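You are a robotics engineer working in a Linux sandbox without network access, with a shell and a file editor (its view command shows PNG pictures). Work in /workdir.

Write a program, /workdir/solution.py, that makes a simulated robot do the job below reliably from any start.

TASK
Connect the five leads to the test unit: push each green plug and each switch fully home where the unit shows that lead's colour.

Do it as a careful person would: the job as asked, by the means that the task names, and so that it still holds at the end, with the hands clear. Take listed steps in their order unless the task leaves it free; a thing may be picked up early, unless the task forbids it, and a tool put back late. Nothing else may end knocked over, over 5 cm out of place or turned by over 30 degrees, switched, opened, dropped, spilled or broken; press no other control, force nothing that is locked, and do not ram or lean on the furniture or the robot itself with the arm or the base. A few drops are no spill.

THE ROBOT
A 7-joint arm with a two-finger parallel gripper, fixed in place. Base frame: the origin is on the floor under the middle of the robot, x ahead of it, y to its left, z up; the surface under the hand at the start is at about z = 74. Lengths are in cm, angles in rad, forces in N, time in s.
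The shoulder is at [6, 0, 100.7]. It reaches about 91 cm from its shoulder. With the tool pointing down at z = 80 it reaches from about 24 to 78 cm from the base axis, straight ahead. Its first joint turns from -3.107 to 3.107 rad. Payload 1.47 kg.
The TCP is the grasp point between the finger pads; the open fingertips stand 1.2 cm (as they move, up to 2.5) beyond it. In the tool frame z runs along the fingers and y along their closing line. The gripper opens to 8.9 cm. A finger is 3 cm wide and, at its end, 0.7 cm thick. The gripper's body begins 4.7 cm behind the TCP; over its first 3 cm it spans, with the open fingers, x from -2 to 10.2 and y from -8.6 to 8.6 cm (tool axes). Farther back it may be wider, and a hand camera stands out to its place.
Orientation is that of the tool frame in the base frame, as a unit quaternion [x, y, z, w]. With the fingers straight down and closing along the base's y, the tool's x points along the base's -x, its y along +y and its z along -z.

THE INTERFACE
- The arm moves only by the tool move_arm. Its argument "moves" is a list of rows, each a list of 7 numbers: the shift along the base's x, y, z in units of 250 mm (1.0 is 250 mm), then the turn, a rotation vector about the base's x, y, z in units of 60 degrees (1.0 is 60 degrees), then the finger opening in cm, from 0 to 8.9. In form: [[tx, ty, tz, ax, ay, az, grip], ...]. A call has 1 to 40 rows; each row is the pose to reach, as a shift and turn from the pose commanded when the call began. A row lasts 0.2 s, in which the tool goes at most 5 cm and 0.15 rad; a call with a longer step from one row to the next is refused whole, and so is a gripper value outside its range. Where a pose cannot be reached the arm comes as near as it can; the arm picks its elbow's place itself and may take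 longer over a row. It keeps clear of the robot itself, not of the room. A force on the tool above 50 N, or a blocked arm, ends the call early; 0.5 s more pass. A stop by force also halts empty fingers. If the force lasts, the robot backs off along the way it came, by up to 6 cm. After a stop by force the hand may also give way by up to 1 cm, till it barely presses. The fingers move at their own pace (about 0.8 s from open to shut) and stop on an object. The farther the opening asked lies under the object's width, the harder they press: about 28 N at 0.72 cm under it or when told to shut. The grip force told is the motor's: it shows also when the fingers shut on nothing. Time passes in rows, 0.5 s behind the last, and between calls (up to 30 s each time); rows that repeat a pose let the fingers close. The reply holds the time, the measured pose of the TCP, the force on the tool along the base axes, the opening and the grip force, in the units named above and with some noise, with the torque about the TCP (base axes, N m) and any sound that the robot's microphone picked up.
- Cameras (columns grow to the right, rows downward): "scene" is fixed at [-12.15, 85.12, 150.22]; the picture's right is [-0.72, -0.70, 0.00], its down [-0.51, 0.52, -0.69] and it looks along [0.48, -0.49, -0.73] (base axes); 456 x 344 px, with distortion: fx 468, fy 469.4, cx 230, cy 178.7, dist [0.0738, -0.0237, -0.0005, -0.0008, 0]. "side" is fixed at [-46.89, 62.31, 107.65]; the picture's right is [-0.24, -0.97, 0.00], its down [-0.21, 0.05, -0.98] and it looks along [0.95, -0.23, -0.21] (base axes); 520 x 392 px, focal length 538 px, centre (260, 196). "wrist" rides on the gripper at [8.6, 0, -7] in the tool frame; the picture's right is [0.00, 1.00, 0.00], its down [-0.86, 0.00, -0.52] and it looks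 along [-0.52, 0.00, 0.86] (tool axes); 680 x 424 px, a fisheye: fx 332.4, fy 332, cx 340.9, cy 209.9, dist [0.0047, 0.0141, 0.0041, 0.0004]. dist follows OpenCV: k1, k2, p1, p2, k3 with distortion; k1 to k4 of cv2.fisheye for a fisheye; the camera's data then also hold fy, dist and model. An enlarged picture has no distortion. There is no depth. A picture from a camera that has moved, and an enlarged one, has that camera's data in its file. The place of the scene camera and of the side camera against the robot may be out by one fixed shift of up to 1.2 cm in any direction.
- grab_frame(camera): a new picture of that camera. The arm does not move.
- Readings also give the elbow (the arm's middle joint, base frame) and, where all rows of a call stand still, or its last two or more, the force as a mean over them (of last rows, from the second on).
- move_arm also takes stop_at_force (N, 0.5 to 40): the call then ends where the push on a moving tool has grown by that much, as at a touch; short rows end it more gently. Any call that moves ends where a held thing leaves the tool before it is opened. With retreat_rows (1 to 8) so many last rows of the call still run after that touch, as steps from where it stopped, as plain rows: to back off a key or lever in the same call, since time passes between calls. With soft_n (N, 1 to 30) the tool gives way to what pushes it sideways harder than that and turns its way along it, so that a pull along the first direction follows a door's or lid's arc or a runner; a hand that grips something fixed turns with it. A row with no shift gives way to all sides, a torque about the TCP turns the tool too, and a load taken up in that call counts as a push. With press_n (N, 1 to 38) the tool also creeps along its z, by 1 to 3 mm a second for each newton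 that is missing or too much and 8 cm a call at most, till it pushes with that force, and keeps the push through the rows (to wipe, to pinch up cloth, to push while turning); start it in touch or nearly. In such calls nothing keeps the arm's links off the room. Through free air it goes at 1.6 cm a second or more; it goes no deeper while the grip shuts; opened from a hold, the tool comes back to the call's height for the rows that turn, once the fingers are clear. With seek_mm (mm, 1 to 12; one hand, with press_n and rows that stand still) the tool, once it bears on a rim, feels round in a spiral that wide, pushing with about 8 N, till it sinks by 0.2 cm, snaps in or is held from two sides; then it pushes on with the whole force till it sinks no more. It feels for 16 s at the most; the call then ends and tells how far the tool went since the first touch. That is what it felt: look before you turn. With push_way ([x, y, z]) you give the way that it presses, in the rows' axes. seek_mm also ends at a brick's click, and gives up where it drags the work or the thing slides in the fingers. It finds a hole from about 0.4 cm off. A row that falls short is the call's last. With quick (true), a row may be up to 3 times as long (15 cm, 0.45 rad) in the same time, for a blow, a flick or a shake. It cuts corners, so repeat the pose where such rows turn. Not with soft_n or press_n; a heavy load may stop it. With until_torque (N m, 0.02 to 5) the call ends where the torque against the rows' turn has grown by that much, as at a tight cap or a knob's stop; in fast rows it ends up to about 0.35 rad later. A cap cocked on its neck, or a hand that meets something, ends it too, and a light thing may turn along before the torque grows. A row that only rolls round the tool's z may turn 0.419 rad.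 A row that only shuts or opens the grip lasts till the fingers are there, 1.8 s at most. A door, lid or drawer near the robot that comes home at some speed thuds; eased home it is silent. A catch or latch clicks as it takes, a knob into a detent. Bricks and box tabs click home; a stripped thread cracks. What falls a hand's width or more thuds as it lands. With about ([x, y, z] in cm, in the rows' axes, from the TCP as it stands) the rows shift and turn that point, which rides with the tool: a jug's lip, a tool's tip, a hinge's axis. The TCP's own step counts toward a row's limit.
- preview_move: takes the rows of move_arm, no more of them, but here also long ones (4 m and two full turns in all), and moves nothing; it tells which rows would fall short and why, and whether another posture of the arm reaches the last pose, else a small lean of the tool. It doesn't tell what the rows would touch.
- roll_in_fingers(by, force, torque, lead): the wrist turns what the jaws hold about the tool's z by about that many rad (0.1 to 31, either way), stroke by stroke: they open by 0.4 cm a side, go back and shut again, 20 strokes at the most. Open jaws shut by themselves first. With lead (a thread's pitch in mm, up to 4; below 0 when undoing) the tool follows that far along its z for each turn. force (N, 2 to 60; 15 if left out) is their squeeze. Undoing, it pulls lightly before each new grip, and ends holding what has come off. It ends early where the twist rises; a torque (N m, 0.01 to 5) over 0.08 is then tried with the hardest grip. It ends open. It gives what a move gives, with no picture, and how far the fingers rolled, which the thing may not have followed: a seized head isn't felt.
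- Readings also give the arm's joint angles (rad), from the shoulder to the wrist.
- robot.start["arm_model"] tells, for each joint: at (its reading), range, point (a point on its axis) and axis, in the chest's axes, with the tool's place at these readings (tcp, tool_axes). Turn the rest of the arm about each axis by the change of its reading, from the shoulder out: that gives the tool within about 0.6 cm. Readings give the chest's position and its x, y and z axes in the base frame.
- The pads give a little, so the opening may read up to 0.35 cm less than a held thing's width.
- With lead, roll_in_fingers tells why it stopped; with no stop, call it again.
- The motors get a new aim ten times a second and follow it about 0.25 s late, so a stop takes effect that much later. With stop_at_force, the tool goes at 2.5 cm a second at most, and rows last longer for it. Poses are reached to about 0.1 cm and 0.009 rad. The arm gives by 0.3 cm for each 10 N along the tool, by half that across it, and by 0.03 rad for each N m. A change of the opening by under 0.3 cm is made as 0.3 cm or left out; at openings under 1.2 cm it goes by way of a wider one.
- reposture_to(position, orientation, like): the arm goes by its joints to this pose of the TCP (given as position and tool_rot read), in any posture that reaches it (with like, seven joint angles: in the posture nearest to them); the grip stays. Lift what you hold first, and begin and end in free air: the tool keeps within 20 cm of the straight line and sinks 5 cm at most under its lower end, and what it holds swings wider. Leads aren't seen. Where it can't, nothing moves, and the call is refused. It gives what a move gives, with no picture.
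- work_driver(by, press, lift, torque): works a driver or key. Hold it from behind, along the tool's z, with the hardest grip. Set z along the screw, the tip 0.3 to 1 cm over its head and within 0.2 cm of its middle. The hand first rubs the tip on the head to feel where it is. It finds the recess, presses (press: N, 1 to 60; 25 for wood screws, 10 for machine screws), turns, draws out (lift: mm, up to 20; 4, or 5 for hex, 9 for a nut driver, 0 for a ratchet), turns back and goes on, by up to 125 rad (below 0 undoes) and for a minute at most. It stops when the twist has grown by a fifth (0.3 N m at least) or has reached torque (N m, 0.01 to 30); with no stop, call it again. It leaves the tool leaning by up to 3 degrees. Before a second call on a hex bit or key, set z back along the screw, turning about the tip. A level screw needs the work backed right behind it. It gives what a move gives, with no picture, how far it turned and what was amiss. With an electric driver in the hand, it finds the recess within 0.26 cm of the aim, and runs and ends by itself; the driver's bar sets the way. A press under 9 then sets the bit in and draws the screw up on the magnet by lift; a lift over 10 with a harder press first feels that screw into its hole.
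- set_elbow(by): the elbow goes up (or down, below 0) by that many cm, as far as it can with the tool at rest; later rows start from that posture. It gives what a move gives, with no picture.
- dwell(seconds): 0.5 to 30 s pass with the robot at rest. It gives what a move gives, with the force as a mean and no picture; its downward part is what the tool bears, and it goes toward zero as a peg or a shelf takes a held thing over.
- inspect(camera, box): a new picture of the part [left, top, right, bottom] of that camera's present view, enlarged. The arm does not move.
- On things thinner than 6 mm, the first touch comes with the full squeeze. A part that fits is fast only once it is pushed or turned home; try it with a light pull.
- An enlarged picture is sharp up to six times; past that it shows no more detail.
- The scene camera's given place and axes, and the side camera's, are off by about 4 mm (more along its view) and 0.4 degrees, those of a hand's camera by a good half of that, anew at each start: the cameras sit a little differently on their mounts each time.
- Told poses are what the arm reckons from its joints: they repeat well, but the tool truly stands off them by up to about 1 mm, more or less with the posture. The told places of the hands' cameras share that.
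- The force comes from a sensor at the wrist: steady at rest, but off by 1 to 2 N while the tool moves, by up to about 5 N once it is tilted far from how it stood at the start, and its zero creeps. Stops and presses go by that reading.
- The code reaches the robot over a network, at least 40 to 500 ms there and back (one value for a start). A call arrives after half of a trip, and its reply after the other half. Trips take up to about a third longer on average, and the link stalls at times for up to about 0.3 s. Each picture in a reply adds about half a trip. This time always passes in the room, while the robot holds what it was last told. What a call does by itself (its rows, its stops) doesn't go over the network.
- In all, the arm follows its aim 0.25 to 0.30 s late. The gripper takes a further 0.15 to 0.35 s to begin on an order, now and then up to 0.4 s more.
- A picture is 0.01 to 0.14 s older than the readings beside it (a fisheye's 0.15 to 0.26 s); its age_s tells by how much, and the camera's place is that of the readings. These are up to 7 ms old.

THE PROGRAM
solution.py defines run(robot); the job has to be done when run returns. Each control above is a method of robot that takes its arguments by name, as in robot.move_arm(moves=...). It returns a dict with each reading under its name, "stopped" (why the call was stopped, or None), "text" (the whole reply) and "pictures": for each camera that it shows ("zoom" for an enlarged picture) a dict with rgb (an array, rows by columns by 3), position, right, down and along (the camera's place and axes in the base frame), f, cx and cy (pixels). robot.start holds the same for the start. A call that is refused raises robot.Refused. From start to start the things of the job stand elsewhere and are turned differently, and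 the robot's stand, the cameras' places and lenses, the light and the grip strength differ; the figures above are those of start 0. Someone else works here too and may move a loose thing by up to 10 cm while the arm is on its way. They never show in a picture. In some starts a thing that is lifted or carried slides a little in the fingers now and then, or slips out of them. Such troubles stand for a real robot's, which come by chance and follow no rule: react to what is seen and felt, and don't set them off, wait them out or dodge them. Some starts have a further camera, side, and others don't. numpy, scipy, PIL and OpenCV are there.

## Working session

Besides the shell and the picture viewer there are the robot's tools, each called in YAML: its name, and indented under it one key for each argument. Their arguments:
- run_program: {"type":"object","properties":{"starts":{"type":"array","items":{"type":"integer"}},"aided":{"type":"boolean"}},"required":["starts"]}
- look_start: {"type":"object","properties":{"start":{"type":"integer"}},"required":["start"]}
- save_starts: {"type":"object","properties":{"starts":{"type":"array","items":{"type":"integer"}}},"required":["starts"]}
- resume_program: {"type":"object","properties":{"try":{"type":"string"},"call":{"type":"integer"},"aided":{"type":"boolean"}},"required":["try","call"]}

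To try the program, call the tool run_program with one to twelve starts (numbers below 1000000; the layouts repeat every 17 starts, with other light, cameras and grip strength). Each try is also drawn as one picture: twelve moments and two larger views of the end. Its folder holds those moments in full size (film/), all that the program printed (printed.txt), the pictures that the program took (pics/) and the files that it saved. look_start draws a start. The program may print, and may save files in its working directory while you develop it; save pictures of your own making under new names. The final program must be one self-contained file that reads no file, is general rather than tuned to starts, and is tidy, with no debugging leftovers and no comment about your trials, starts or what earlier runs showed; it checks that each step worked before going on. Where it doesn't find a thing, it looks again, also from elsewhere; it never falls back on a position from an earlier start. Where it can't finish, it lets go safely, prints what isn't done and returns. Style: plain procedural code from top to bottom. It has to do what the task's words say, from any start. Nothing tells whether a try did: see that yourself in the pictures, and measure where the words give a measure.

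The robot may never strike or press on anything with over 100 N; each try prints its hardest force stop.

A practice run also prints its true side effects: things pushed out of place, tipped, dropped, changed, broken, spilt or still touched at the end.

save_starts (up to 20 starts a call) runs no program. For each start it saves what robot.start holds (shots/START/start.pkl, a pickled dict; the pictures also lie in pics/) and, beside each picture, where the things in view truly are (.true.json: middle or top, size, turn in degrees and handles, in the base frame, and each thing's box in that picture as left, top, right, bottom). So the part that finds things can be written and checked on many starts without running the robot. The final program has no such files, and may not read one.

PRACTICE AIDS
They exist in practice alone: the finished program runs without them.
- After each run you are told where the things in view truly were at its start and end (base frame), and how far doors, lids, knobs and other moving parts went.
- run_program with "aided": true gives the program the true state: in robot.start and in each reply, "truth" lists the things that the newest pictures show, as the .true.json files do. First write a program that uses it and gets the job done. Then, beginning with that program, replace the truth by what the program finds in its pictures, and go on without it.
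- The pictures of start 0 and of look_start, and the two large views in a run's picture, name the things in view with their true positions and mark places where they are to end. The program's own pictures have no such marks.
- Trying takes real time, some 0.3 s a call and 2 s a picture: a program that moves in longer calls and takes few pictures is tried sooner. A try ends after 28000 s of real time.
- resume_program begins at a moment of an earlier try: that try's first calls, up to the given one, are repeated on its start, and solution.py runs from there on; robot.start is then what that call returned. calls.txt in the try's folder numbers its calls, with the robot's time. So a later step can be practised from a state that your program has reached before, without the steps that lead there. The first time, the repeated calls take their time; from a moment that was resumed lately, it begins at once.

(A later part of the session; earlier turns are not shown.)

run_program:
  starts: [78,79,80,81,82,83,84,85,86,87,88,89]
  aided: false

```text
start 78: the program ran to its end; ended at 1356 s after 679 calls; force stops 0; side effects: none; picture: runs/024_start78/film.png
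truly, at the start (base frame, cm): white test lead middle [21.0, 37.9, 74.3]; white lead plug middle [27.9, 48.3, 74.7], turned -46.0 degrees; white lead switch middle [32.2, 45.4, 74.5], turned -45.0 degrees; red test lead middle [31.3, 43.0, 74.3]; red lead plug middle [38.2, 53.7, 74.7], turned -44.0 degrees; red lead switch middle [41.8, 50.9, 74.5], turned -44.0 degrees; orange test lead middle [34.9, 31.3, 74.3]; orange lead plug middle [40.9, 42.3, 74.7], turned -40.0 degrees; orange lead switch middle [45.4, 39.9, 74.5], turned -41.0 degrees; blue test lead middle [36.9, 39.9, 74.4]; blue lead plug middle [46.1, 48.4, 74.7], turned -56.0 degrees; blue lead switch middle [49.5, 44.6, 74.5], turned -60.0 degrees; yellow test lead middle [59.9, 17.3, 74.3]; yellow lead plug middle [63.5, 29.2, 74.7], turned -29.0 degrees; yellow lead switch middle [68.4, 27.7, 74.5], turned -29.0 degrees
truly, at the end (base frame, cm): white test lead middle [44.3, 37.9, 75.9]; white lead plug middle [43.4, 54.0, 78.0], turned -45.0 degrees; white lead switch middle [59.7, 39.2, 78.0], turned -45.0 degrees; red test lead middle [38.2, 47.0, 76.0]; red lead plug middle [32.8, 64.5, 78.0], turned -44.0 degrees; red lead switch middle [56.2, 42.7, 78.1], turned -45.0 degrees; orange test lead middle [49.6, 33.8, 75.9]; orange lead plug middle [46.9, 50.4, 78.0], turned -44.0 degrees; orange lead switch middle [66.7, 32.1, 78.1], turned -46.0 degrees; blue test lead middle [36.5, 45.6, 75.9]; blue lead plug middle [36.3, 61.0, 78.0], turned -44.0 degrees; blue lead switch middle [52.6, 46.3, 78.0], turned -45.0 degrees; yellow test lead middle [45.1, 40.0, 76.5]; yellow lead plug middle [39.9, 57.5, 78.0], turned -44.0 degrees; yellow lead switch middle [63.2, 35.6, 78.0], turned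 -45.0 degrees; yellow tray middle [20.5, 73.5, 75.2], turned -45.0 degrees
All five leads are connected.

start 79: the program ran to its end; ended at 1266 s after 647 calls; force stops 0; side effects: none; picture: runs/024_start79/film.png
truly, at the start (base frame, cm): white test lead middle [42.5, 30.0, 74.3]; white lead plug middle [54.5, 26.6, 74.7], turned -117.0 degrees; white lead switch middle [53.1, 21.7, 74.5], turned -117.0 degrees; red test lead middle [41.8, 9.1, 74.3]; red lead plug middle [54.2, 10.6, 74.7], turned -95.0 degrees; red lead switch middle [54.8, 5.5, 74.5], turned -95.0 degrees; orange test lead middle [38.1, -5.9, 74.3]; orange lead plug middle [47.9, 0.8, 74.7], turned -67.0 degrees; orange lead switch middle [51.5, -2.4, 74.5], turned -73.0 degrees; blue test lead middle [40.1, -10.7, 74.3]; blue lead plug middle [52.8, -9.7, 74.7], turned -90.0 degrees; blue lead switch middle [52.7, -14.8, 74.5], turned -95.0 degrees; yellow test lead middle [42.0, -22.4, 74.3]; yellow lead plug middle [54.0, -19.1, 74.7], turned -87.0 degrees; yellow lead switch middle [55.4, -24.0, 74.5], turned -87.0 degrees
truly, at the end (base frame, cm): white test lead middle [48.0, -3.5, 76.0]; white lead plug middle [58.8, 7.5, 78.0], turned -90.0 degrees; white lead switch middle [59.9, -14.5, 78.0], turned -90.0 degrees; red test lead middle [50.3, 6.4, 75.9]; red lead plug middle [58.8, 22.5, 78.0], turned -89.0 degrees; red lead switch middle [59.9, -9.5, 78.0], turned -90.0 degrees; orange test lead middle [48.9, -11.1, 76.0]; orange lead plug middle [58.8, 2.5, 78.0], turned -90.0 degrees; orange lead switch middle [59.9, -24.5, 78.0], turned -90.0 degrees; blue test lead middle [48.1, 6.5, 75.7]; blue lead plug middle [58.8, 17.5, 78.0],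 turned -90.0 degrees; blue lead switch middle [59.9, -4.5, 78.0], turned -90.0 degrees; yellow test lead middle [50.3, -3.6, 76.1]; yellow lead plug middle [58.8, 12.5, 78.0], turned -90.0 degrees; yellow lead switch middle [59.9, -19.5, 78.0], turned -90.0 degrees; yellow tray middle [56.5, 37.5, 75.2], turned -90.0 degrees
All five leads are connected.

start 80: the program ran to its end; ended at 1283 s after 670 calls; force stops 0; side effects: none; picture: runs/024_start80/film.png
truly, at the start (base frame, cm): white test lead middle [29.5, 33.2, 74.3]; white lead plug middle [29.2, 45.6, 74.7], turned -12.0 degrees; white lead switch middle [34.3, 45.9, 74.5], turned -11.0 degrees; red test lead middle [30.9, 28.6, 74.4]; red lead plug middle [36.6, 39.9, 74.7], turned -38.0 degrees; red lead switch middle [41.0, 37.4, 74.5], turned -40.0 degrees; orange test lead middle [41.9, 25.2, 74.3]; orange lead plug middle [49.1, 35.4, 74.7], turned -47.0 degrees; orange lead switch middle [53.3, 32.5, 74.5], turned -47.0 degrees; blue test lead middle [51.4, 17.0, 74.3]; blue lead plug middle [55.8, 28.7, 74.7], turned -33.0 degrees; blue lead switch middle [60.6, 26.9, 74.5], turned -33.0 degrees; yellow test lead middle [57.7, 10.1, 74.3]; yellow lead plug middle [63.1, 21.3, 74.7], turned -37.0 degrees; yellow lead switch middle [67.7, 19.1, 74.5], turned -37.0 degrees; yellow tray middle [24.0, 62.9, 75.2], turned -45.0 degrees
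truly, at the end (base frame, cm): white test lead middle [47.1, 28.0, 75.6]; white lead plug middle [46.9, 43.4, 78.0], turned -45.0 degrees; white lead switch middle [63.2, 28.6, 78.0], turned -46.0 degrees; red test lead middle [41.7, 36.6, 75.9]; red lead plug middle [36.3, 54.0, 78.0], turned -45.0 degrees; red lead switch middle [59.7, 32.1, 78.0], turned -45.0 degrees; orange test lead middle [53.0, 23.3, 76.0]; orange lead plug middle [50.5, 39.8, 78.0], turned -45.0 degrees; orange lead switch middle [70.3, 21.5, 78.0], turned -45.0 degrees; blue test lead middle [40.0, 35.0, 75.8]; blue lead plug middle [39.8, 50.4, 78.0], turned -45.0 degrees; blue lead switch middle [56.1, 35.7, 78.0], turned -45.0 degrees; yellow test lead middle [48.7, 29.3, 76.4]; yellow lead plug middle [43.4, 46.9, 78.0], turned -44.0 degrees; yellow lead switch middle [66.8, 25.0, 78.0], turned -45.0 degrees; yellow tray middle [24.0, 62.9, 75.2], turned -45.0 degrees
All five leads are connected.

start 81: the program ran to its end; ended at 1788 s after 893 calls; force stops 0; side effects: none; picture: runs/024_start81/film.png
truly, at the start (base frame, cm): white test lead middle [30.4, 8.1, 74.3]; white lead plug middle [40.1, 15.8, 74.7], turned -63.0 degrees; white lead switch middle [43.3, 11.9, 74.5], turned -64.0 degrees; red test lead middle [28.9, 4.6, 74.5]; red lead plug middle [43.1, 5.7, 74.7], turned -90.0 degrees; red lead switch middle [39.7, 0.4, 74.5], turned -86.0 degrees; orange test lead middle [36.8, -7.2, 74.3]; orange lead plug middle [48.8, -3.8, 74.7], turned -86.0 degrees; orange lead switch middle [50.2, -8.7, 74.5], turned -86.0 degrees; blue test lead middle [34.1, -15.5, 74.3]; blue lead plug middle [46.4, -13.4, 74.7], turned -93.0 degrees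; blue lead switch middle [47.3, -18.4, 74.5], turned -93.0 degrees; yellow test lead middle [31.5, -25.0, 74.3]; yellow lead plug middle [43.6, -22.3, 74.7], turned -90.0 degrees; yellow lead switch middle [44.7, -27.3, 74.5], turned -90.0 degrees
truly, at the end (base frame, cm): white test lead middle [43.0, -8.7, 75.9]; white lead plug middle [53.8, 2.5, 78.0], turned -89.0 degrees; white lead switch middle [54.9, -19.5, 78.0], turned -90.0 degrees; red test lead middle [45.3, 1.4, 76.0]; red lead plug middle [53.8, 17.5, 78.0], turned -89.0 degrees; red lead switch middle [54.9, -14.5, 78.0], turned -90.0 degrees; orange test lead middle [44.0, -16.0, 75.9]; orange lead plug middle [53.8, -2.5, 78.0], turned -90.0 degrees; orange lead switch middle [54.9, -29.5, 78.0], turned -90.0 degrees; blue test lead middle [43.1, 1.5, 75.8]; blue lead plug middle [53.8, 12.5, 78.0], turned -90.0 degrees; blue lead switch middle [54.9, -9.5, 78.0], turned -90.0 degrees; yellow test lead middle [45.3, -8.6, 76.2]; yellow lead plug middle [53.8, 7.5, 78.0], turned -89.0 degrees; yellow lead switch middle [54.9, -24.5, 78.0], turned -90.0 degrees; yellow tray middle [51.5, 32.5, 75.2], turned -90.0 degrees
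All five leads are connected.

start 82: the program ran to its end; ended at 1251 s after 592 calls; force stops 0; side effects: none; picture: runs/024_start82/film.png
truly, at the start (base frame, cm): white test lead middle [10.3, 46.7, 74.3]; white lead plug middle [14.2, 58.5, 74.7], turned -30.0 degrees; white lead switch middle [19.1, 56.9, 74.5], turned -30.0 degrees; red test lead middle [19.4, 50.1, 74.3]; red lead plug middle [25.1, 61.5, 74.7], turned -45.0 degrees; red lead switch middle [29.3, 58.7, 74.5], turned -45.0 degrees; orange test lead middle [25.0, 35.9, 74.3]; orange lead plug middle [29.8, 47.4, 74.7], turned -35.0 degrees; orange lead switch middle [34.5, 45.4, 74.5], turned -35.0 degrees; blue test lead middle [33.0, 29.2, 74.3]; blue lead plug middle [38.3, 40.5, 74.7], turned -37.0 degrees; blue lead switch middle [42.9, 38.3, 74.5], turned -37.0 degrees; yellow test lead middle [37.1, 24.4, 74.3]; yellow lead plug middle [45.0, 34.1, 74.7], turned -51.0 degrees; yellow lead switch middle [48.9, 30.8, 74.5], turned -53.0 degrees
truly, at the end (base frame, cm): white test lead middle [32.9, 42.0, 75.9]; white lead plug middle [32.8, 57.5, 78.0], turned -45.0 degrees; white lead switch middle [49.1, 42.7, 78.0], turned -45.0 degrees; red test lead middle [27.7, 50.5, 75.8]; red lead plug middle [22.2, 68.1, 78.0], turned -44.0 degrees; red lead switch middle [45.5, 46.3, 78.0], turned -45.0 degrees; orange test lead middle [38.9, 37.4, 75.9]; orange lead plug middle [36.3, 54.0, 78.0], turned -45.0 degrees; orange lead switch middle [56.2, 35.6, 78.0], turned -45.0 degrees; blue test lead middle [26.0, 49.1, 75.6]; blue lead plug middle [25.7, 64.6, 78.0], turned -45.0 degrees; blue lead switch middle [42.0, 49.8, 78.0], turned -46.0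 degrees; yellow test lead middle [34.6, 43.6, 76.1]; yellow lead plug middle [29.3, 61.0, 78.0], turned -44.0 degrees; yellow lead switch middle [52.6, 39.2, 78.0], turned -45.0 degrees; yellow tray middle [9.9, 77.1, 75.2], turned -45.0 degrees
All five leads are connected.

start 83: the program ran to its end; ended at 1363 s after 660 calls; force stops 0; side effects: none; picture: runs/024_start83/film.png
truly, at the start (base frame, cm): white test lead middle [22.6, 48.0, 74.3]; white lead plug middle [21.9, 60.4, 74.7], turned -9.0 degrees; white lead switch middle [27.0, 60.7, 74.5], turned -9.0 degrees; red test lead middle [29.6, 43.6, 74.3]; red lead plug middle [33.9, 55.5, 74.7], turned -32.0 degrees; red lead switch middle [38.3, 53.5, 74.5], turned -30.0 degrees; orange test lead middle [30.7, 37.1, 74.3]; orange lead plug middle [38.0, 47.1, 74.7], turned -45.0 degrees; orange lead switch middle [42.1, 44.3, 74.5], turned -48.0 degrees; blue test lead middle [39.0, 31.0, 74.3]; blue lead plug middle [45.8, 42.2, 74.7], turned -41.0 degrees; blue lead switch middle [49.5, 38.6, 74.5], turned -41.0 degrees; yellow test lead middle [45.4, 26.3, 74.3]; yellow lead plug middle [56.1, 32.6, 74.7], turned -69.0 degrees; yellow lead switch middle [58.9, 28.4, 74.5], turned -70.0 degrees
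truly, at the end (base frame, cm): white test lead middle [40.0, 42.0, 76.0]; white lead plug middle [39.9, 57.5, 78.0], turned -44.0 degrees; white lead switch middle [56.2, 42.7, 78.0], turned -45.0 degrees; red test lead middle [34.6, 50.7, 75.9]; red lead plug middle [29.3, 68.1, 78.0], turned -44.0 degrees; red lead switch middle [52.6, 46.2, 77.9], turned -45.0 degrees; orange test lead middle [46.0, 37.4, 75.9]; orange lead plug middle [43.4, 54.0, 78.0], turned -45.0 degrees; orange lead switch middle [63.2, 35.6, 78.0], turned -45.0 degrees; blue test lead middle [33.0, 49.1, 75.7]; blue lead plug middle [32.8, 64.6, 78.0], turned -45.0 degrees; blue lead switch middle [49.1, 49.8, 78.0], turned -46.0 degrees; yellow test lead middle [41.7, 43.6, 76.2]; yellow lead plug middle [36.3, 61.0, 78.0], turned -44.0 degrees; yellow lead switch middle [59.7, 39.2, 78.0], turned -45.0 degrees; yellow tray middle [17.0, 77.1, 75.2], turned -45.0 degrees
All five leads are connected.

start 84: the program ran to its end; ended at 1294 s after 652 calls; force stops 0; side effects: none; picture: runs/024_start84/film.png
truly, at the start (base frame, cm): white test lead middle [33.2, 43.3, 74.3]; white lead plug middle [34.0, 55.8, 74.7], turned -15.0 degrees; white lead switch middle [39.1, 55.5, 74.5], turned -15.0 degrees; red test lead middle [34.6, 41.7, 74.4]; red lead plug middle [43.1, 50.8, 74.7], turned -55.0 degrees; red lead switch middle [46.8, 47.3, 74.5], turned -55.0 degrees; orange test lead middle [35.6, 29.9, 74.3]; orange lead plug middle [43.3, 39.7, 74.7], turned -50.0 degrees; orange lead switch middle [47.3, 36.6, 74.5], turned -50.0 degrees; blue test lead middle [44.8, 21.7, 74.4]; blue lead plug middle [51.9, 31.8, 74.7], turned -49.0 degrees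; blue lead switch middle [56.2, 29.0, 74.5], turned -48.0 degrees; yellow test lead middle [52.5, 22.1, 74.3]; yellow lead plug middle [63.5, 28.0, 74.7], turned -74.0 degrees; yellow lead switch middle [65.9, 23.5, 74.5], turned -74.0 degrees
truly, at the end (base frame, cm): white test lead middle [47.4, 35.0, 75.4]; white lead plug middle [46.9, 50.4, 78.0], turned -45.0 degrees; white lead switch middle [63.2, 35.6, 78.0], turned -46.0 degrees; red test lead middle [41.8, 43.7, 75.7]; red lead plug middle [36.3, 61.0, 78.0], turned -44.0 degrees; red lead switch middle [59.7, 39.2, 78.0], turned -45.0 degrees; orange test lead middle [53.1, 30.2, 75.9]; orange lead plug middle [50.5, 46.9, 78.0], turned -45.0 degrees; orange lead switch middle [70.3, 28.6, 78.0], turned -45.0 degrees; blue test lead middle [40.0, 42.0, 76.0]; blue lead plug middle [39.9, 57.5, 78.0], turned -44.0 degrees; blue lead switch middle [56.2, 42.7, 78.0], turned -45.0 degrees; yellow test lead middle [48.8, 36.4, 76.2]; yellow lead plug middle [43.4, 54.0, 78.0], turned -44.0 degrees; yellow lead switch middle [66.8, 32.1, 78.0], turned -45.0 degrees; yellow tray middle [24.0, 70.0, 75.2], turned -45.0 degrees
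All five leads are connected.

start 85: the program ran to its end; ended at 1587 s after 837 calls; force stops 0; side effects: none; picture: runs/024_start85/film.png
truly, at the start (base frame, cm): white test lead middle [18.6, 58.1, 74.3]; white lead plug middle [26.5, 67.7, 74.7], turned -51.0 degrees; white lead switch middle [30.4, 64.5, 74.5], turned -51.0 degrees; red test lead middle [22.3, 44.9, 74.3]; red lead plug middle [30.1, 54.7, 74.7], turned -51.0 degrees; red lead switch middle [34.1, 51.5, 74.5], turned -51.0 degrees; orange test lead middle [38.2, 38.0, 74.3]; orange lead plug middle [42.2, 49.8, 74.7], turned -31.0 degrees; orange lead switch middle [47.0, 48.1, 74.5], turned -31.0 degrees; blue test lead middle [36.4, 30.9, 74.3]; blue lead plug middle [44.3, 40.5, 74.7], turned -48.0 degrees; blue lead switch middle [48.1, 37.5, 74.5], turned -51.0 degrees; yellow test lead middle [45.1, 23.9, 74.3]; yellow lead plug middle [55.2, 31.2, 74.7], turned -66.0 degrees; yellow lead switch middle [58.2, 27.1, 74.5], turned -66.0 degrees
truly, at the end (base frame, cm): white test lead middle [39.9, 42.2, 75.7]; white lead plug middle [39.8, 57.5, 78.0], turned -45.0 degrees; white lead switch middle [56.1, 42.7, 78.0], turned -46.0 degrees; red test lead middle [34.5, 50.6, 76.2]; red lead plug middle [29.3, 68.1, 78.0], turned -44.0 degrees; red lead switch middle [52.6, 46.2, 78.0], turned -46.0 degrees; orange test lead middle [46.0, 37.4, 75.8]; orange lead plug middle [43.4, 53.9, 77.9], turned -44.0 degrees; orange lead switch middle [63.2, 35.6, 78.0], turned -46.0 degrees; blue test lead middle [32.7, 49.3, 75.9]; blue lead plug middle [32.8, 64.6, 78.0], turned -44.0 degrees; blue lead switch middle [49.1, 49.8, 78.0], turned -45.0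 degrees; yellow test lead middle [41.6, 43.5, 76.6]; yellow lead plug middle [36.3, 61.0, 78.0], turned -44.0 degrees; yellow lead switch middle [59.7, 39.2, 78.0], turned -45.0 degrees; yellow tray middle [17.0, 77.1, 75.2], turned -45.0 degrees
All five leads are connected.

start 86: the program ran to its end; ended at 1696 s after 717 calls; force stops 0; side effects: none; picture: runs/024_start86/film.png
truly, at the start (base frame, cm): white test lead middle [36.4, 8.0, 74.3]; white lead plug middle [46.5, 15.3, 74.7], turned -66.0 degrees; white lead switch middle [49.5, 11.2, 74.5], turned -66.0 degrees; red test lead middle [38.4, -4.0, 74.5]; red lead plug middle [47.1, 4.7, 74.7], turned -60.0 degrees; red lead switch middle [51.1, 1.3, 74.5], turned -60.0 degrees; orange test lead middle [37.4, -4.8, 74.3]; orange lead plug middle [49.9, -4.0, 74.7], turned -98.0 degrees; orange lead switch middle [50.1, -9.3, 74.5], turned -95.0 degrees; blue test lead middle [41.1, -16.2, 74.3]; blue lead plug middle [53.2, -13.2, 74.7], turned -88.0 degrees; blue lead switch middle [54.4, -18.1, 74.5], turned -88.0 degrees; yellow test lead middle [42.8, -25.1, 74.3]; yellow lead plug middle [55.0, -22.2, 74.7], turned -89.0 degrees; yellow lead switch middle [56.2, -27.1, 74.5], turned -89.0 degrees
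truly, at the end (base frame, cm): white test lead middle [48.0, -8.5, 76.0]; white lead plug middle [58.8, 2.5, 78.0], turned -90.0 degrees; white lead switch middle [59.9, -19.5, 78.0], turned -90.0 degrees; red test lead middle [50.3, 1.4, 76.0]; red lead plug middle [58.8, 17.5, 78.0], turned -90.0 degrees; red lead switch middle [59.9, -14.5, 78.0], turned -90.0 degrees; orange test lead middle [48.9, -16.1, 75.9]; orange lead plug middle [58.8, -2.5, 78.0], turned -90.0 degrees; orange lead switch middle [59.9, -29.5, 78.0], turned -90.0 degrees; blue test lead middle [48.1, 1.5, 75.7]; blue lead plug middle [58.8, 12.5, 78.0], turned -90.0 degrees; blue lead switch middle [59.9, -9.5, 78.0], turned -90.0 degrees; yellow test lead middle [50.3, -8.6, 76.2]; yellow lead plug middle [58.8, 7.5, 78.0], turned -90.0 degrees; yellow lead switch middle [59.9, -24.5, 78.0], turned -90.0 degrees; yellow tray middle [56.5, 32.5, 75.2], turned -90.0 degrees
All five leads are connected.

start 87: the program ran to its end; ended at 1406 s after 624 calls; force stops 0; side effects: none; picture: runs/024_start87/film.png
truly, at the start (base frame, cm): white test lead middle [11.9, 48.7, 74.3]; white lead plug middle [21.4, 56.7, 74.7], turned -62.0 degrees; white lead switch middle [24.7, 52.8, 74.5], turned -62.0 degrees; red test lead middle [30.5, 46.6, 74.3]; red lead plug middle [33.0, 58.8, 74.7], turned -24.0 degrees; red lead switch middle [38.1, 57.8, 74.5], turned -24.0 degrees; orange test lead middle [33.1, 35.8, 74.3]; orange lead plug middle [37.5, 47.4, 74.7], turned -33.0 degrees; orange lead switch middle [42.3, 45.6, 74.5], turned -33.0 degrees; blue test lead middle [41.1, 27.0, 74.3]; blue lead plug middle [44.9, 38.8, 74.7], turned -30.0 degrees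; blue lead switch middle [49.8, 37.3, 74.5], turned -30.0 degrees; yellow test lead middle [48.9, 19.1, 74.3]; yellow lead plug middle [53.7, 30.6, 74.7], turned -35.0 degrees; yellow lead switch middle [58.4, 28.7, 74.5], turned -35.0 degrees
truly, at the end (base frame, cm): white test lead middle [39.9, 42.1, 76.0]; white lead plug middle [39.8, 57.5, 78.0], turned -45.0 degrees; white lead switch middle [56.1, 42.7, 78.0], turned -46.0 degrees; red test lead middle [34.6, 50.6, 75.9]; red lead plug middle [29.3, 68.1, 78.0], turned -44.0 degrees; red lead switch middle [52.6, 46.3, 78.0], turned -45.0 degrees; orange test lead middle [46.0, 37.3, 76.0]; orange lead plug middle [43.4, 54.0, 78.0], turned -45.0 degrees; orange lead switch middle [63.2, 35.6, 78.0], turned -45.0 degrees; blue test lead middle [32.9, 49.2, 75.7]; blue lead plug middle [32.8, 64.6, 78.0], turned -45.0 degrees; blue lead switch middle [49.1, 49.8, 78.0], turned -45.0 degrees; yellow test lead middle [41.7, 43.6, 76.0]; yellow lead plug middle [36.3, 61.0, 78.0], turned -44.0 degrees; yellow lead switch middle [59.7, 39.2, 78.0], turned -45.0 degrees; yellow tray middle [17.0, 77.1, 75.2], turned -45.0 degrees
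All five leads are connected.

start 88: the program ran to its end; ended at 1302 s after 666 calls; force stops 0; side effects: none; picture: runs/024_start88/film.png
truly, at the start (base frame, cm): white test lead middle [38.7, 19.7, 74.3]; white lead plug middle [48.7, 27.1, 74.7], turned -66.0 degrees; white lead switch middle [51.8, 22.9, 74.5], turned -66.0 degrees; red test lead middle [39.3, 11.8, 74.3]; red lead plug middle [50.7, 16.9, 74.7], turned -78.0 degrees; red lead switch middle [52.7, 12.2, 74.5], turned -78.0 degrees; orange test lead middle [42.3, 2.1, 74.3]; orange lead plug middle [54.5, 5.0, 74.7], turned -89.0 degrees; orange lead switch middle [55.7, 0.0, 74.5], turned -89.0 degrees; blue test lead middle [37.2, -6.7, 74.3]; blue lead plug middle [49.3, -3.8, 74.7], turned -88.0 degrees; blue lead switch middle [50.5, -8.7, 74.5], turned -88.0 degrees; yellow test lead middle [44.3, -26.8, 74.3]; yellow lead plug middle [55.0, -20.4, 74.7], turned -71.0 degrees; yellow lead switch middle [57.6, -24.8, 74.5], turned -71.0 degrees
truly, at the end (base frame, cm): white test lead middle [48.0, 1.5, 75.8]; white lead plug middle [58.8, 12.5, 78.0], turned -90.0 degrees; white lead switch middle [59.9, -9.5, 78.0], turned -90.0 degrees; red test lead middle [50.2, 11.3, 76.1]; red lead plug middle [58.8, 27.5, 78.0], turned -89.0 degrees; red lead switch middle [59.9, -4.5, 78.0], turned -90.0 degrees; orange test lead middle [49.0, -6.1, 75.8]; orange lead plug middle [58.8, 7.5, 78.0], turned -90.0 degrees; orange lead switch middle [59.9, -19.5, 78.0], turned -90.0 degrees; blue test lead middle [48.0, 11.5, 75.9]; blue lead plug middle [58.8, 22.5, 78.0], turned -90.0 degrees; blue lead switch middle [59.9, 0.5, 78.0], turned -90.0 degrees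; yellow test lead middle [50.1, 1.4, 76.6]; yellow lead plug middle [58.8, 17.5, 78.0], turned -89.0 degrees; yellow lead switch middle [59.9, -14.5, 78.0], turned -90.0 degrees; yellow tray middle [56.5, 42.5, 75.2], turned -90.0 degrees
All five leads are connected.

start 89: the program ran to its end; ended at 1545 s after 747 calls; force stops 0; side effects: none; picture: runs/024_start89/film.png
truly, at the start (base frame, cm): white test lead middle [31.1, 36.9, 74.4]; white lead plug middle [30.1, 49.3, 74.7], turned -7.0 degrees; white lead switch middle [35.2, 49.7, 74.5], turned -7.0 degrees; red test lead middle [28.2, 31.9, 74.3]; red lead plug middle [37.9, 39.7, 74.7], turned -63.0 degrees; red lead switch middle [41.1, 35.7, 74.5], turned -63.0 degrees; orange test lead middle [42.9, 26.2, 74.3]; orange lead plug middle [48.7, 37.2, 74.7], turned -40.0 degrees; orange lead switch middle [53.2, 34.8, 74.5], turned -40.0 degrees; blue test lead middle [44.8, 15.8, 74.3]; blue lead plug middle [51.6, 26.2, 74.7], turned -45.0 degrees; blue lead switch middle [55.9, 23.4, 74.5], turned -45.0 degrees; yellow test lead middle [51.1, 8.4, 74.3]; yellow lead plug middle [59.2, 17.9, 74.7], turned -53.0 degrees; yellow lead switch middle [63.1, 14.5, 74.5], turned -53.0 degrees
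truly, at the end (base frame, cm): white test lead middle [47.2, 27.8, 75.7]; white lead plug middle [46.9, 43.4, 78.0], turned -45.0 degrees; white lead switch middle [63.2, 28.6, 78.0], turned -46.0 degrees; red test lead middle [41.7, 36.6, 76.9]; red lead plug middle [36.3, 53.9, 78.0], turned -44.0 degrees; red lead switch middle [59.7, 32.1, 78.0], turned -44.0 degrees; orange test lead middle [53.1, 23.2, 75.8]; orange lead plug middle [50.5, 39.8, 78.0], turned -44.0 degrees; orange lead switch middle [70.3, 21.5, 78.0], turned -46.0 degrees; blue test lead middle [40.0, 34.9, 75.9]; blue lead plug middle [39.9, 50.4, 78.0], turned -44.0 degrees; blue lead switch middle [56.2, 35.6, 78.0], turned -45.0 degrees; yellow test lead middle [48.7, 29.4, 76.3]; yellow lead plug middle [43.4, 46.9, 78.0], turned -45.0 degrees; yellow lead switch middle [66.8, 25.0, 78.0], turned -45.0 degrees; yellow tray middle [24.0, 62.9, 75.2], turned -45.0 degrees
All five leads are connected.
```

View /workdir/runs/024_start81/film.png

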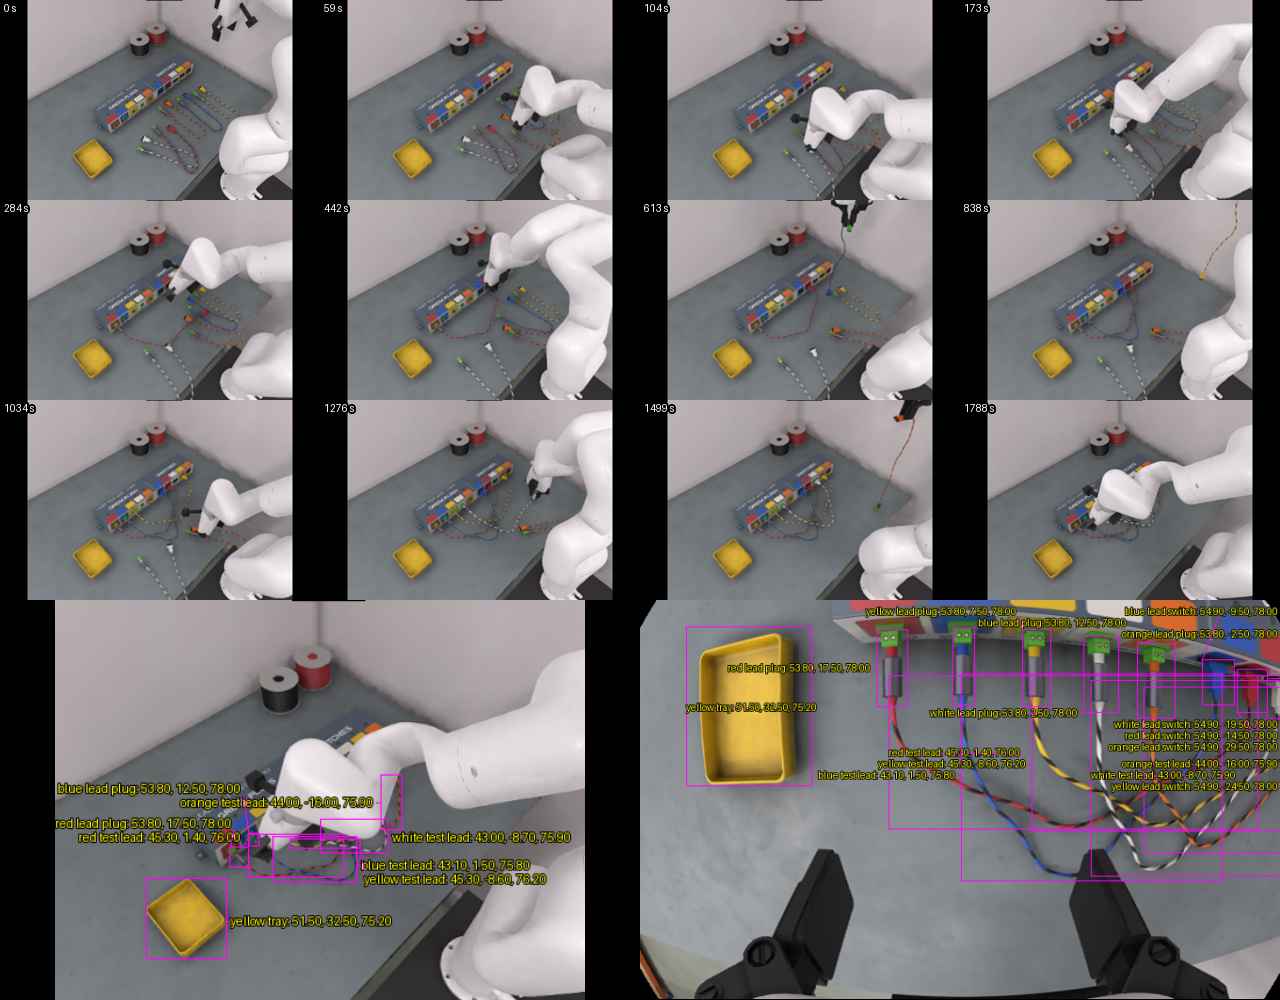

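```bash
cd /workdir; cp solution.py solution_024.txt; rm -rf src_024; cp -r src src_024; ls runs/024_start81 runs/024_start81/film; head -c 1500 runs/024_start81/calls.txt; cat runs/024_start81/printed.txt
```

```text
runs/024_start81:
calls.txt
film
film.png
pics
printed.txt
solution.py

runs/024_start81/film:
00_0s.png
01_59s.png
02_104s.png
03_173s.png
04_284s.png
05_442s.png
06_613s.png
07_838s.png
08_1034s.png
09_1276s.png
10_1499s.png
11_1788s.png
1 6.6 s move_arm
2 8.3 s move_arm
3 9.4 s move_arm
4 9.6 s grab_frame
5 9.9 s grab_frame
6 12.6 s move_arm
7 12.7 s grab_frame
8 15.2 s move_arm
9 15.3 s grab_frame
10 17.8 s move_arm
11 19.4 s reposture_to
12 19.5 s grab_frame
13 28.6 s move_arm
14 28.7 s grab_frame
15 29.2 s inspect
16 31.6 s move_arm
17 32.9 s move_arm
18 36.0 s move_arm
19 37.2 s move_arm
20 38.3 s move_arm
21 39.4 s move_arm
22 41.8 s move_arm
23 44.1 s move_arm
24 45.7 s move_arm
25 53.2 s move_arm
26 54.9 s move_arm
27 57.0 s move_arm
28 58.6 s move_arm
29 61.1 s move_arm
30 62.6 s reposture_to
31 62.8 s grab_frame
32 65.2 s move_arm
33 65.4 s grab_frame
34 67.8 s move_arm
35 69.5 s reposture_to
36 69.6 s grab_frame
37 78.8 s move_arm
38 79.0 s grab_frame
39 79.4 s inspect
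40 81.9 s move_arm
41 83.2 s move_arm
42 86.5 s move_arm
43 87.7 s move_arm
44 90.0 s move_arm
45 92.3 s move_arm
46 93.9 s move_arm
47 98.7 s move_arm
48 100.8 s move_arm
49 102.9 s move_arm
50 104.4 s move_arm
51 106.6 s move_arm
52 108.1 s reposture_to
53 108.2 s grab_frame
54 110.6 s move_arm
55 110.8 s grab_frame
56 113.2 s move_arm
57 114.9 s reposture_to
58 115.0 s grab_frame
59 122.5 s move_arm
60 122.7 s grab_frame
61 123.2 s inspect
62 125.6 s move_arm
63 126.9 s move_arm
64 130.2 s move_arm
65 131.4 s move_arm
66 132.5 s move_arm
67 133.6 s move_arm
68 136.0 s move_arm
69 138.3 s move_arm
70 139.9 s move_arm
71 142.6 s move_arm
72 144.3 s move_arm
73 146.4 s move_arm
74 148.0 s move_arm
75 149.9 s move_arm
76 150.1 s grab_All five leads are connected.
```

```bash
cd /workdir; cat t_g.py; for s in 78 79 80 81 82 83 84 85 86 87 88 89; do echo -n "$s: inspects $(grep -c inspect runs/024_start$s/calls.txt) ; "; awk '{print $4}' runs/024_start$s/calls.txt | sort | uniq -c | tr '\n' ' '; echo; done; grep inspect runs/024_start81/calls.txt | tr '\n' ';'; ls runs/024_start81/pics | head -5
```

```text
exec(open('dev.py').read())
run=sys.argv[1]; lo,hi=int(sys.argv[2]),int(sys.argv[3]); only=sys.argv[4:] 
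calls=[int(l.split()[0]) for l in open(run+'/calls.txt') if l.split()[-1] in('grab_frame','inspect')]
files=sorted([f for f in os.listdir(run+'/pics') if f.endswith('.png') and not f.startswith('000')],key=lambda f:int(f.split('_')[0]))
ims=[]
for c,f in zip(calls,files):
    if lo<=c<=hi and (not only or any(o in f for o in only)):
        im=cv2.imread(f'{run}/pics/{f}')[...,::-1]; s=min(600/im.shape[1],400/im.shape[0]); im=cv2.resize(im,None,fx=s,fy=s,interpolation=cv2.INTER_CUBIC)
        o=np.zeros((400,600,3),np.uint8); o[:im.shape[0],:im.shape[1]]=im[:400,:600]; cv2.putText(o,'%d %s'%(c,f),(4,20),0,0.6,(255,255,0),2); ims.append(o)
sheet(ims,3)
78: inspects 25 ;     123 grab_frame      25 inspect     525 move_arm       6 reposture_to 
79: inspects 25 ;      83 grab_frame      25 inspect     504 move_arm      35 reposture_to 
80: inspects 29 ;      88 grab_frame      29 inspect     548 move_arm       5 reposture_to 
81: inspects 29 ;     155 grab_frame      29 inspect     639 move_arm      66 reposture_to       2 set_elbow 
82: inspects 25 ;      75 grab_frame      25 inspect     485 move_arm       7 reposture_to 
83: inspects 28 ;      95 grab_frame      28 inspect     529 move_arm       8 reposture_to 
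84: inspects 28 ;      87 grab_frame      28 inspect     535 move_arm       2 reposture_to 
85: inspects 34 ;     143 grab_frame      34 inspect     651 move_arm       9 reposture_to 
86: inspects 29 ;     100 grab_frame      29 inspect     554 move_arm      32 reposture_to       1 set_elbow 
87: inspects 27 ;      83 grab_frame      27 inspect     512 move_arm       2 reposture_to 
88: inspects 27 ;      83 grab_frame      27 inspect     527 move_arm      29 reposture_to 
89: inspects 33 ;     107 grab_frame      33 inspect     594 move_arm      13 reposture_to 
15 29.2 s inspect;39 79.4 s inspect;61 123.2 s inspect;84 164.3 s inspect;111 256.5 s inspect;141 297.7 s inspect;166 349.5 s inspect;189 391.8 s inspect;204 433.5 s inspect;232 470.4 s inspect;255 510.0 s inspect;280 553.9 s inspect;306 641.6 s inspect;354 709.5 s inspect;369 750.9 s inspect;399 791.4 s inspect;423 874.1 s inspect;472 942.7 s inspect;487 984.7 s inspect;518 1025.0 s inspect;562 1102.4 s inspect;588 1201.5 s inspect;638 1269.8 s inspect;653 1312.0 s inspect;754 1458.8 s inspect;794 1587.1 s inspect;820 1675.5 s inspect;851 1715.6 s inspect;866 1757.4 s inspect;000_scene.json
000_scene.png
000_side.json
000_side.png
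000_wrist.json
```

```bash
cd /workdir; sed -n 672,796p runs/024_start81/calls.txt | awk '{printf "%s:%s:%s ", $1,$2,substr($4,1,4)}'; echo; python3 t_g.py runs/024_start81 676 700
```

```text
672:1335.3:move 673:1336.6:repo 674:1336.8:grab 675:1339.2:move 676:1339.3:grab 677:1341.8:move 678:1343.3:repo 679:1343.4:grab 680:1347.1:move 681:1347.3:grab 682:1349.7:move 683:1349.8:grab 684:1352.3:move 685:1352.4:grab 686:1354.8:move 687:1355.0:grab 688:1357.2:move 689:1357.4:grab 690:1360.2:move 691:1362.0:repo 692:1362.2:grab 693:1364.6:move 694:1365.8:repo 695:1365.9:grab 696:1368.2:move 697:1368.3:grab 698:1374.8:move 699:1375.0:grab 700:1378.3:move 701:1378.4:grab 702:1380.8:move 703:1381.0:grab 704:1383.4:move 705:1385.2:repo 706:1385.4:grab 707:1389.2:move 708:1389.3:grab 709:1391.7:move 710:1391.9:grab 711:1394.3:move 712:1394.5:grab 713:1396.9:move 714:1397.1:grab 715:1399.3:move 716:1399.5:grab 717:1402.1:move 718:1403.8:repo 719:1404.0:grab 720:1406.4:move 721:1407.6:repo 722:1407.8:grab 723:1410.0:move 724:1410.2:grab 725:1416.5:move 726:1416.7:grab 727:1419.9:move 728:1420.1:grab 729:1422.5:move 730:1422.7:grab 731:1425.1:move 732:1426.9:repo 733:1427.0:grab 734:1430.8:move 735:1431.0:grab 736:1433.4:move 737:1433.6:grab 738:1436.0:move 739:1436.2:grab 740:1438.6:move 741:1438.8:grab 742:1441.0:move 743:1441.2:grab 744:1443.8:move 745:1445.5:repo 746:1445.7:grab 747:1448.1:move 748:1449.3:repo 749:1449.4:grab 750:1451.7:move 751:1451.8:grab 752:1458.0:move 753:1458.2:grab 754:1458.8:insp 755:1460.8:move 756:1462.2:move 757:1465.3:move 758:1466.4:move 759:1467.5:move 760:1468.7:move 761:1471.0:move 762:1473.4:move 763:1475.9:move 764:1480.8:move 765:1486.3:move 766:1492.3:move 767:1498.8:move 768:1501.9:move 769:1505.1:move 770:1508.6:move 771:1520.8:move 772:1522.9:repo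 773:1525.2:move 774:1530.8:move 775:1538.6:move 776:1543.9:move 777:1549.0:move 778:1554.4:move 779:1560.7:move 780:1564.9:move 781:1567.2:move 782:1568.7:move 783:1570.5:move 784:1572.2:repo 785:1572.3:grab 786:1574.8:move 787:1574.9:grab 788:1577.3:move 789:1578.9:repo 790:1579.0:grab 791:1584.8:move 792:1586.5:repo 793:1586.6:grab 794:1587.1:insp 795:1589.2:move 796:1590.6:move 
```

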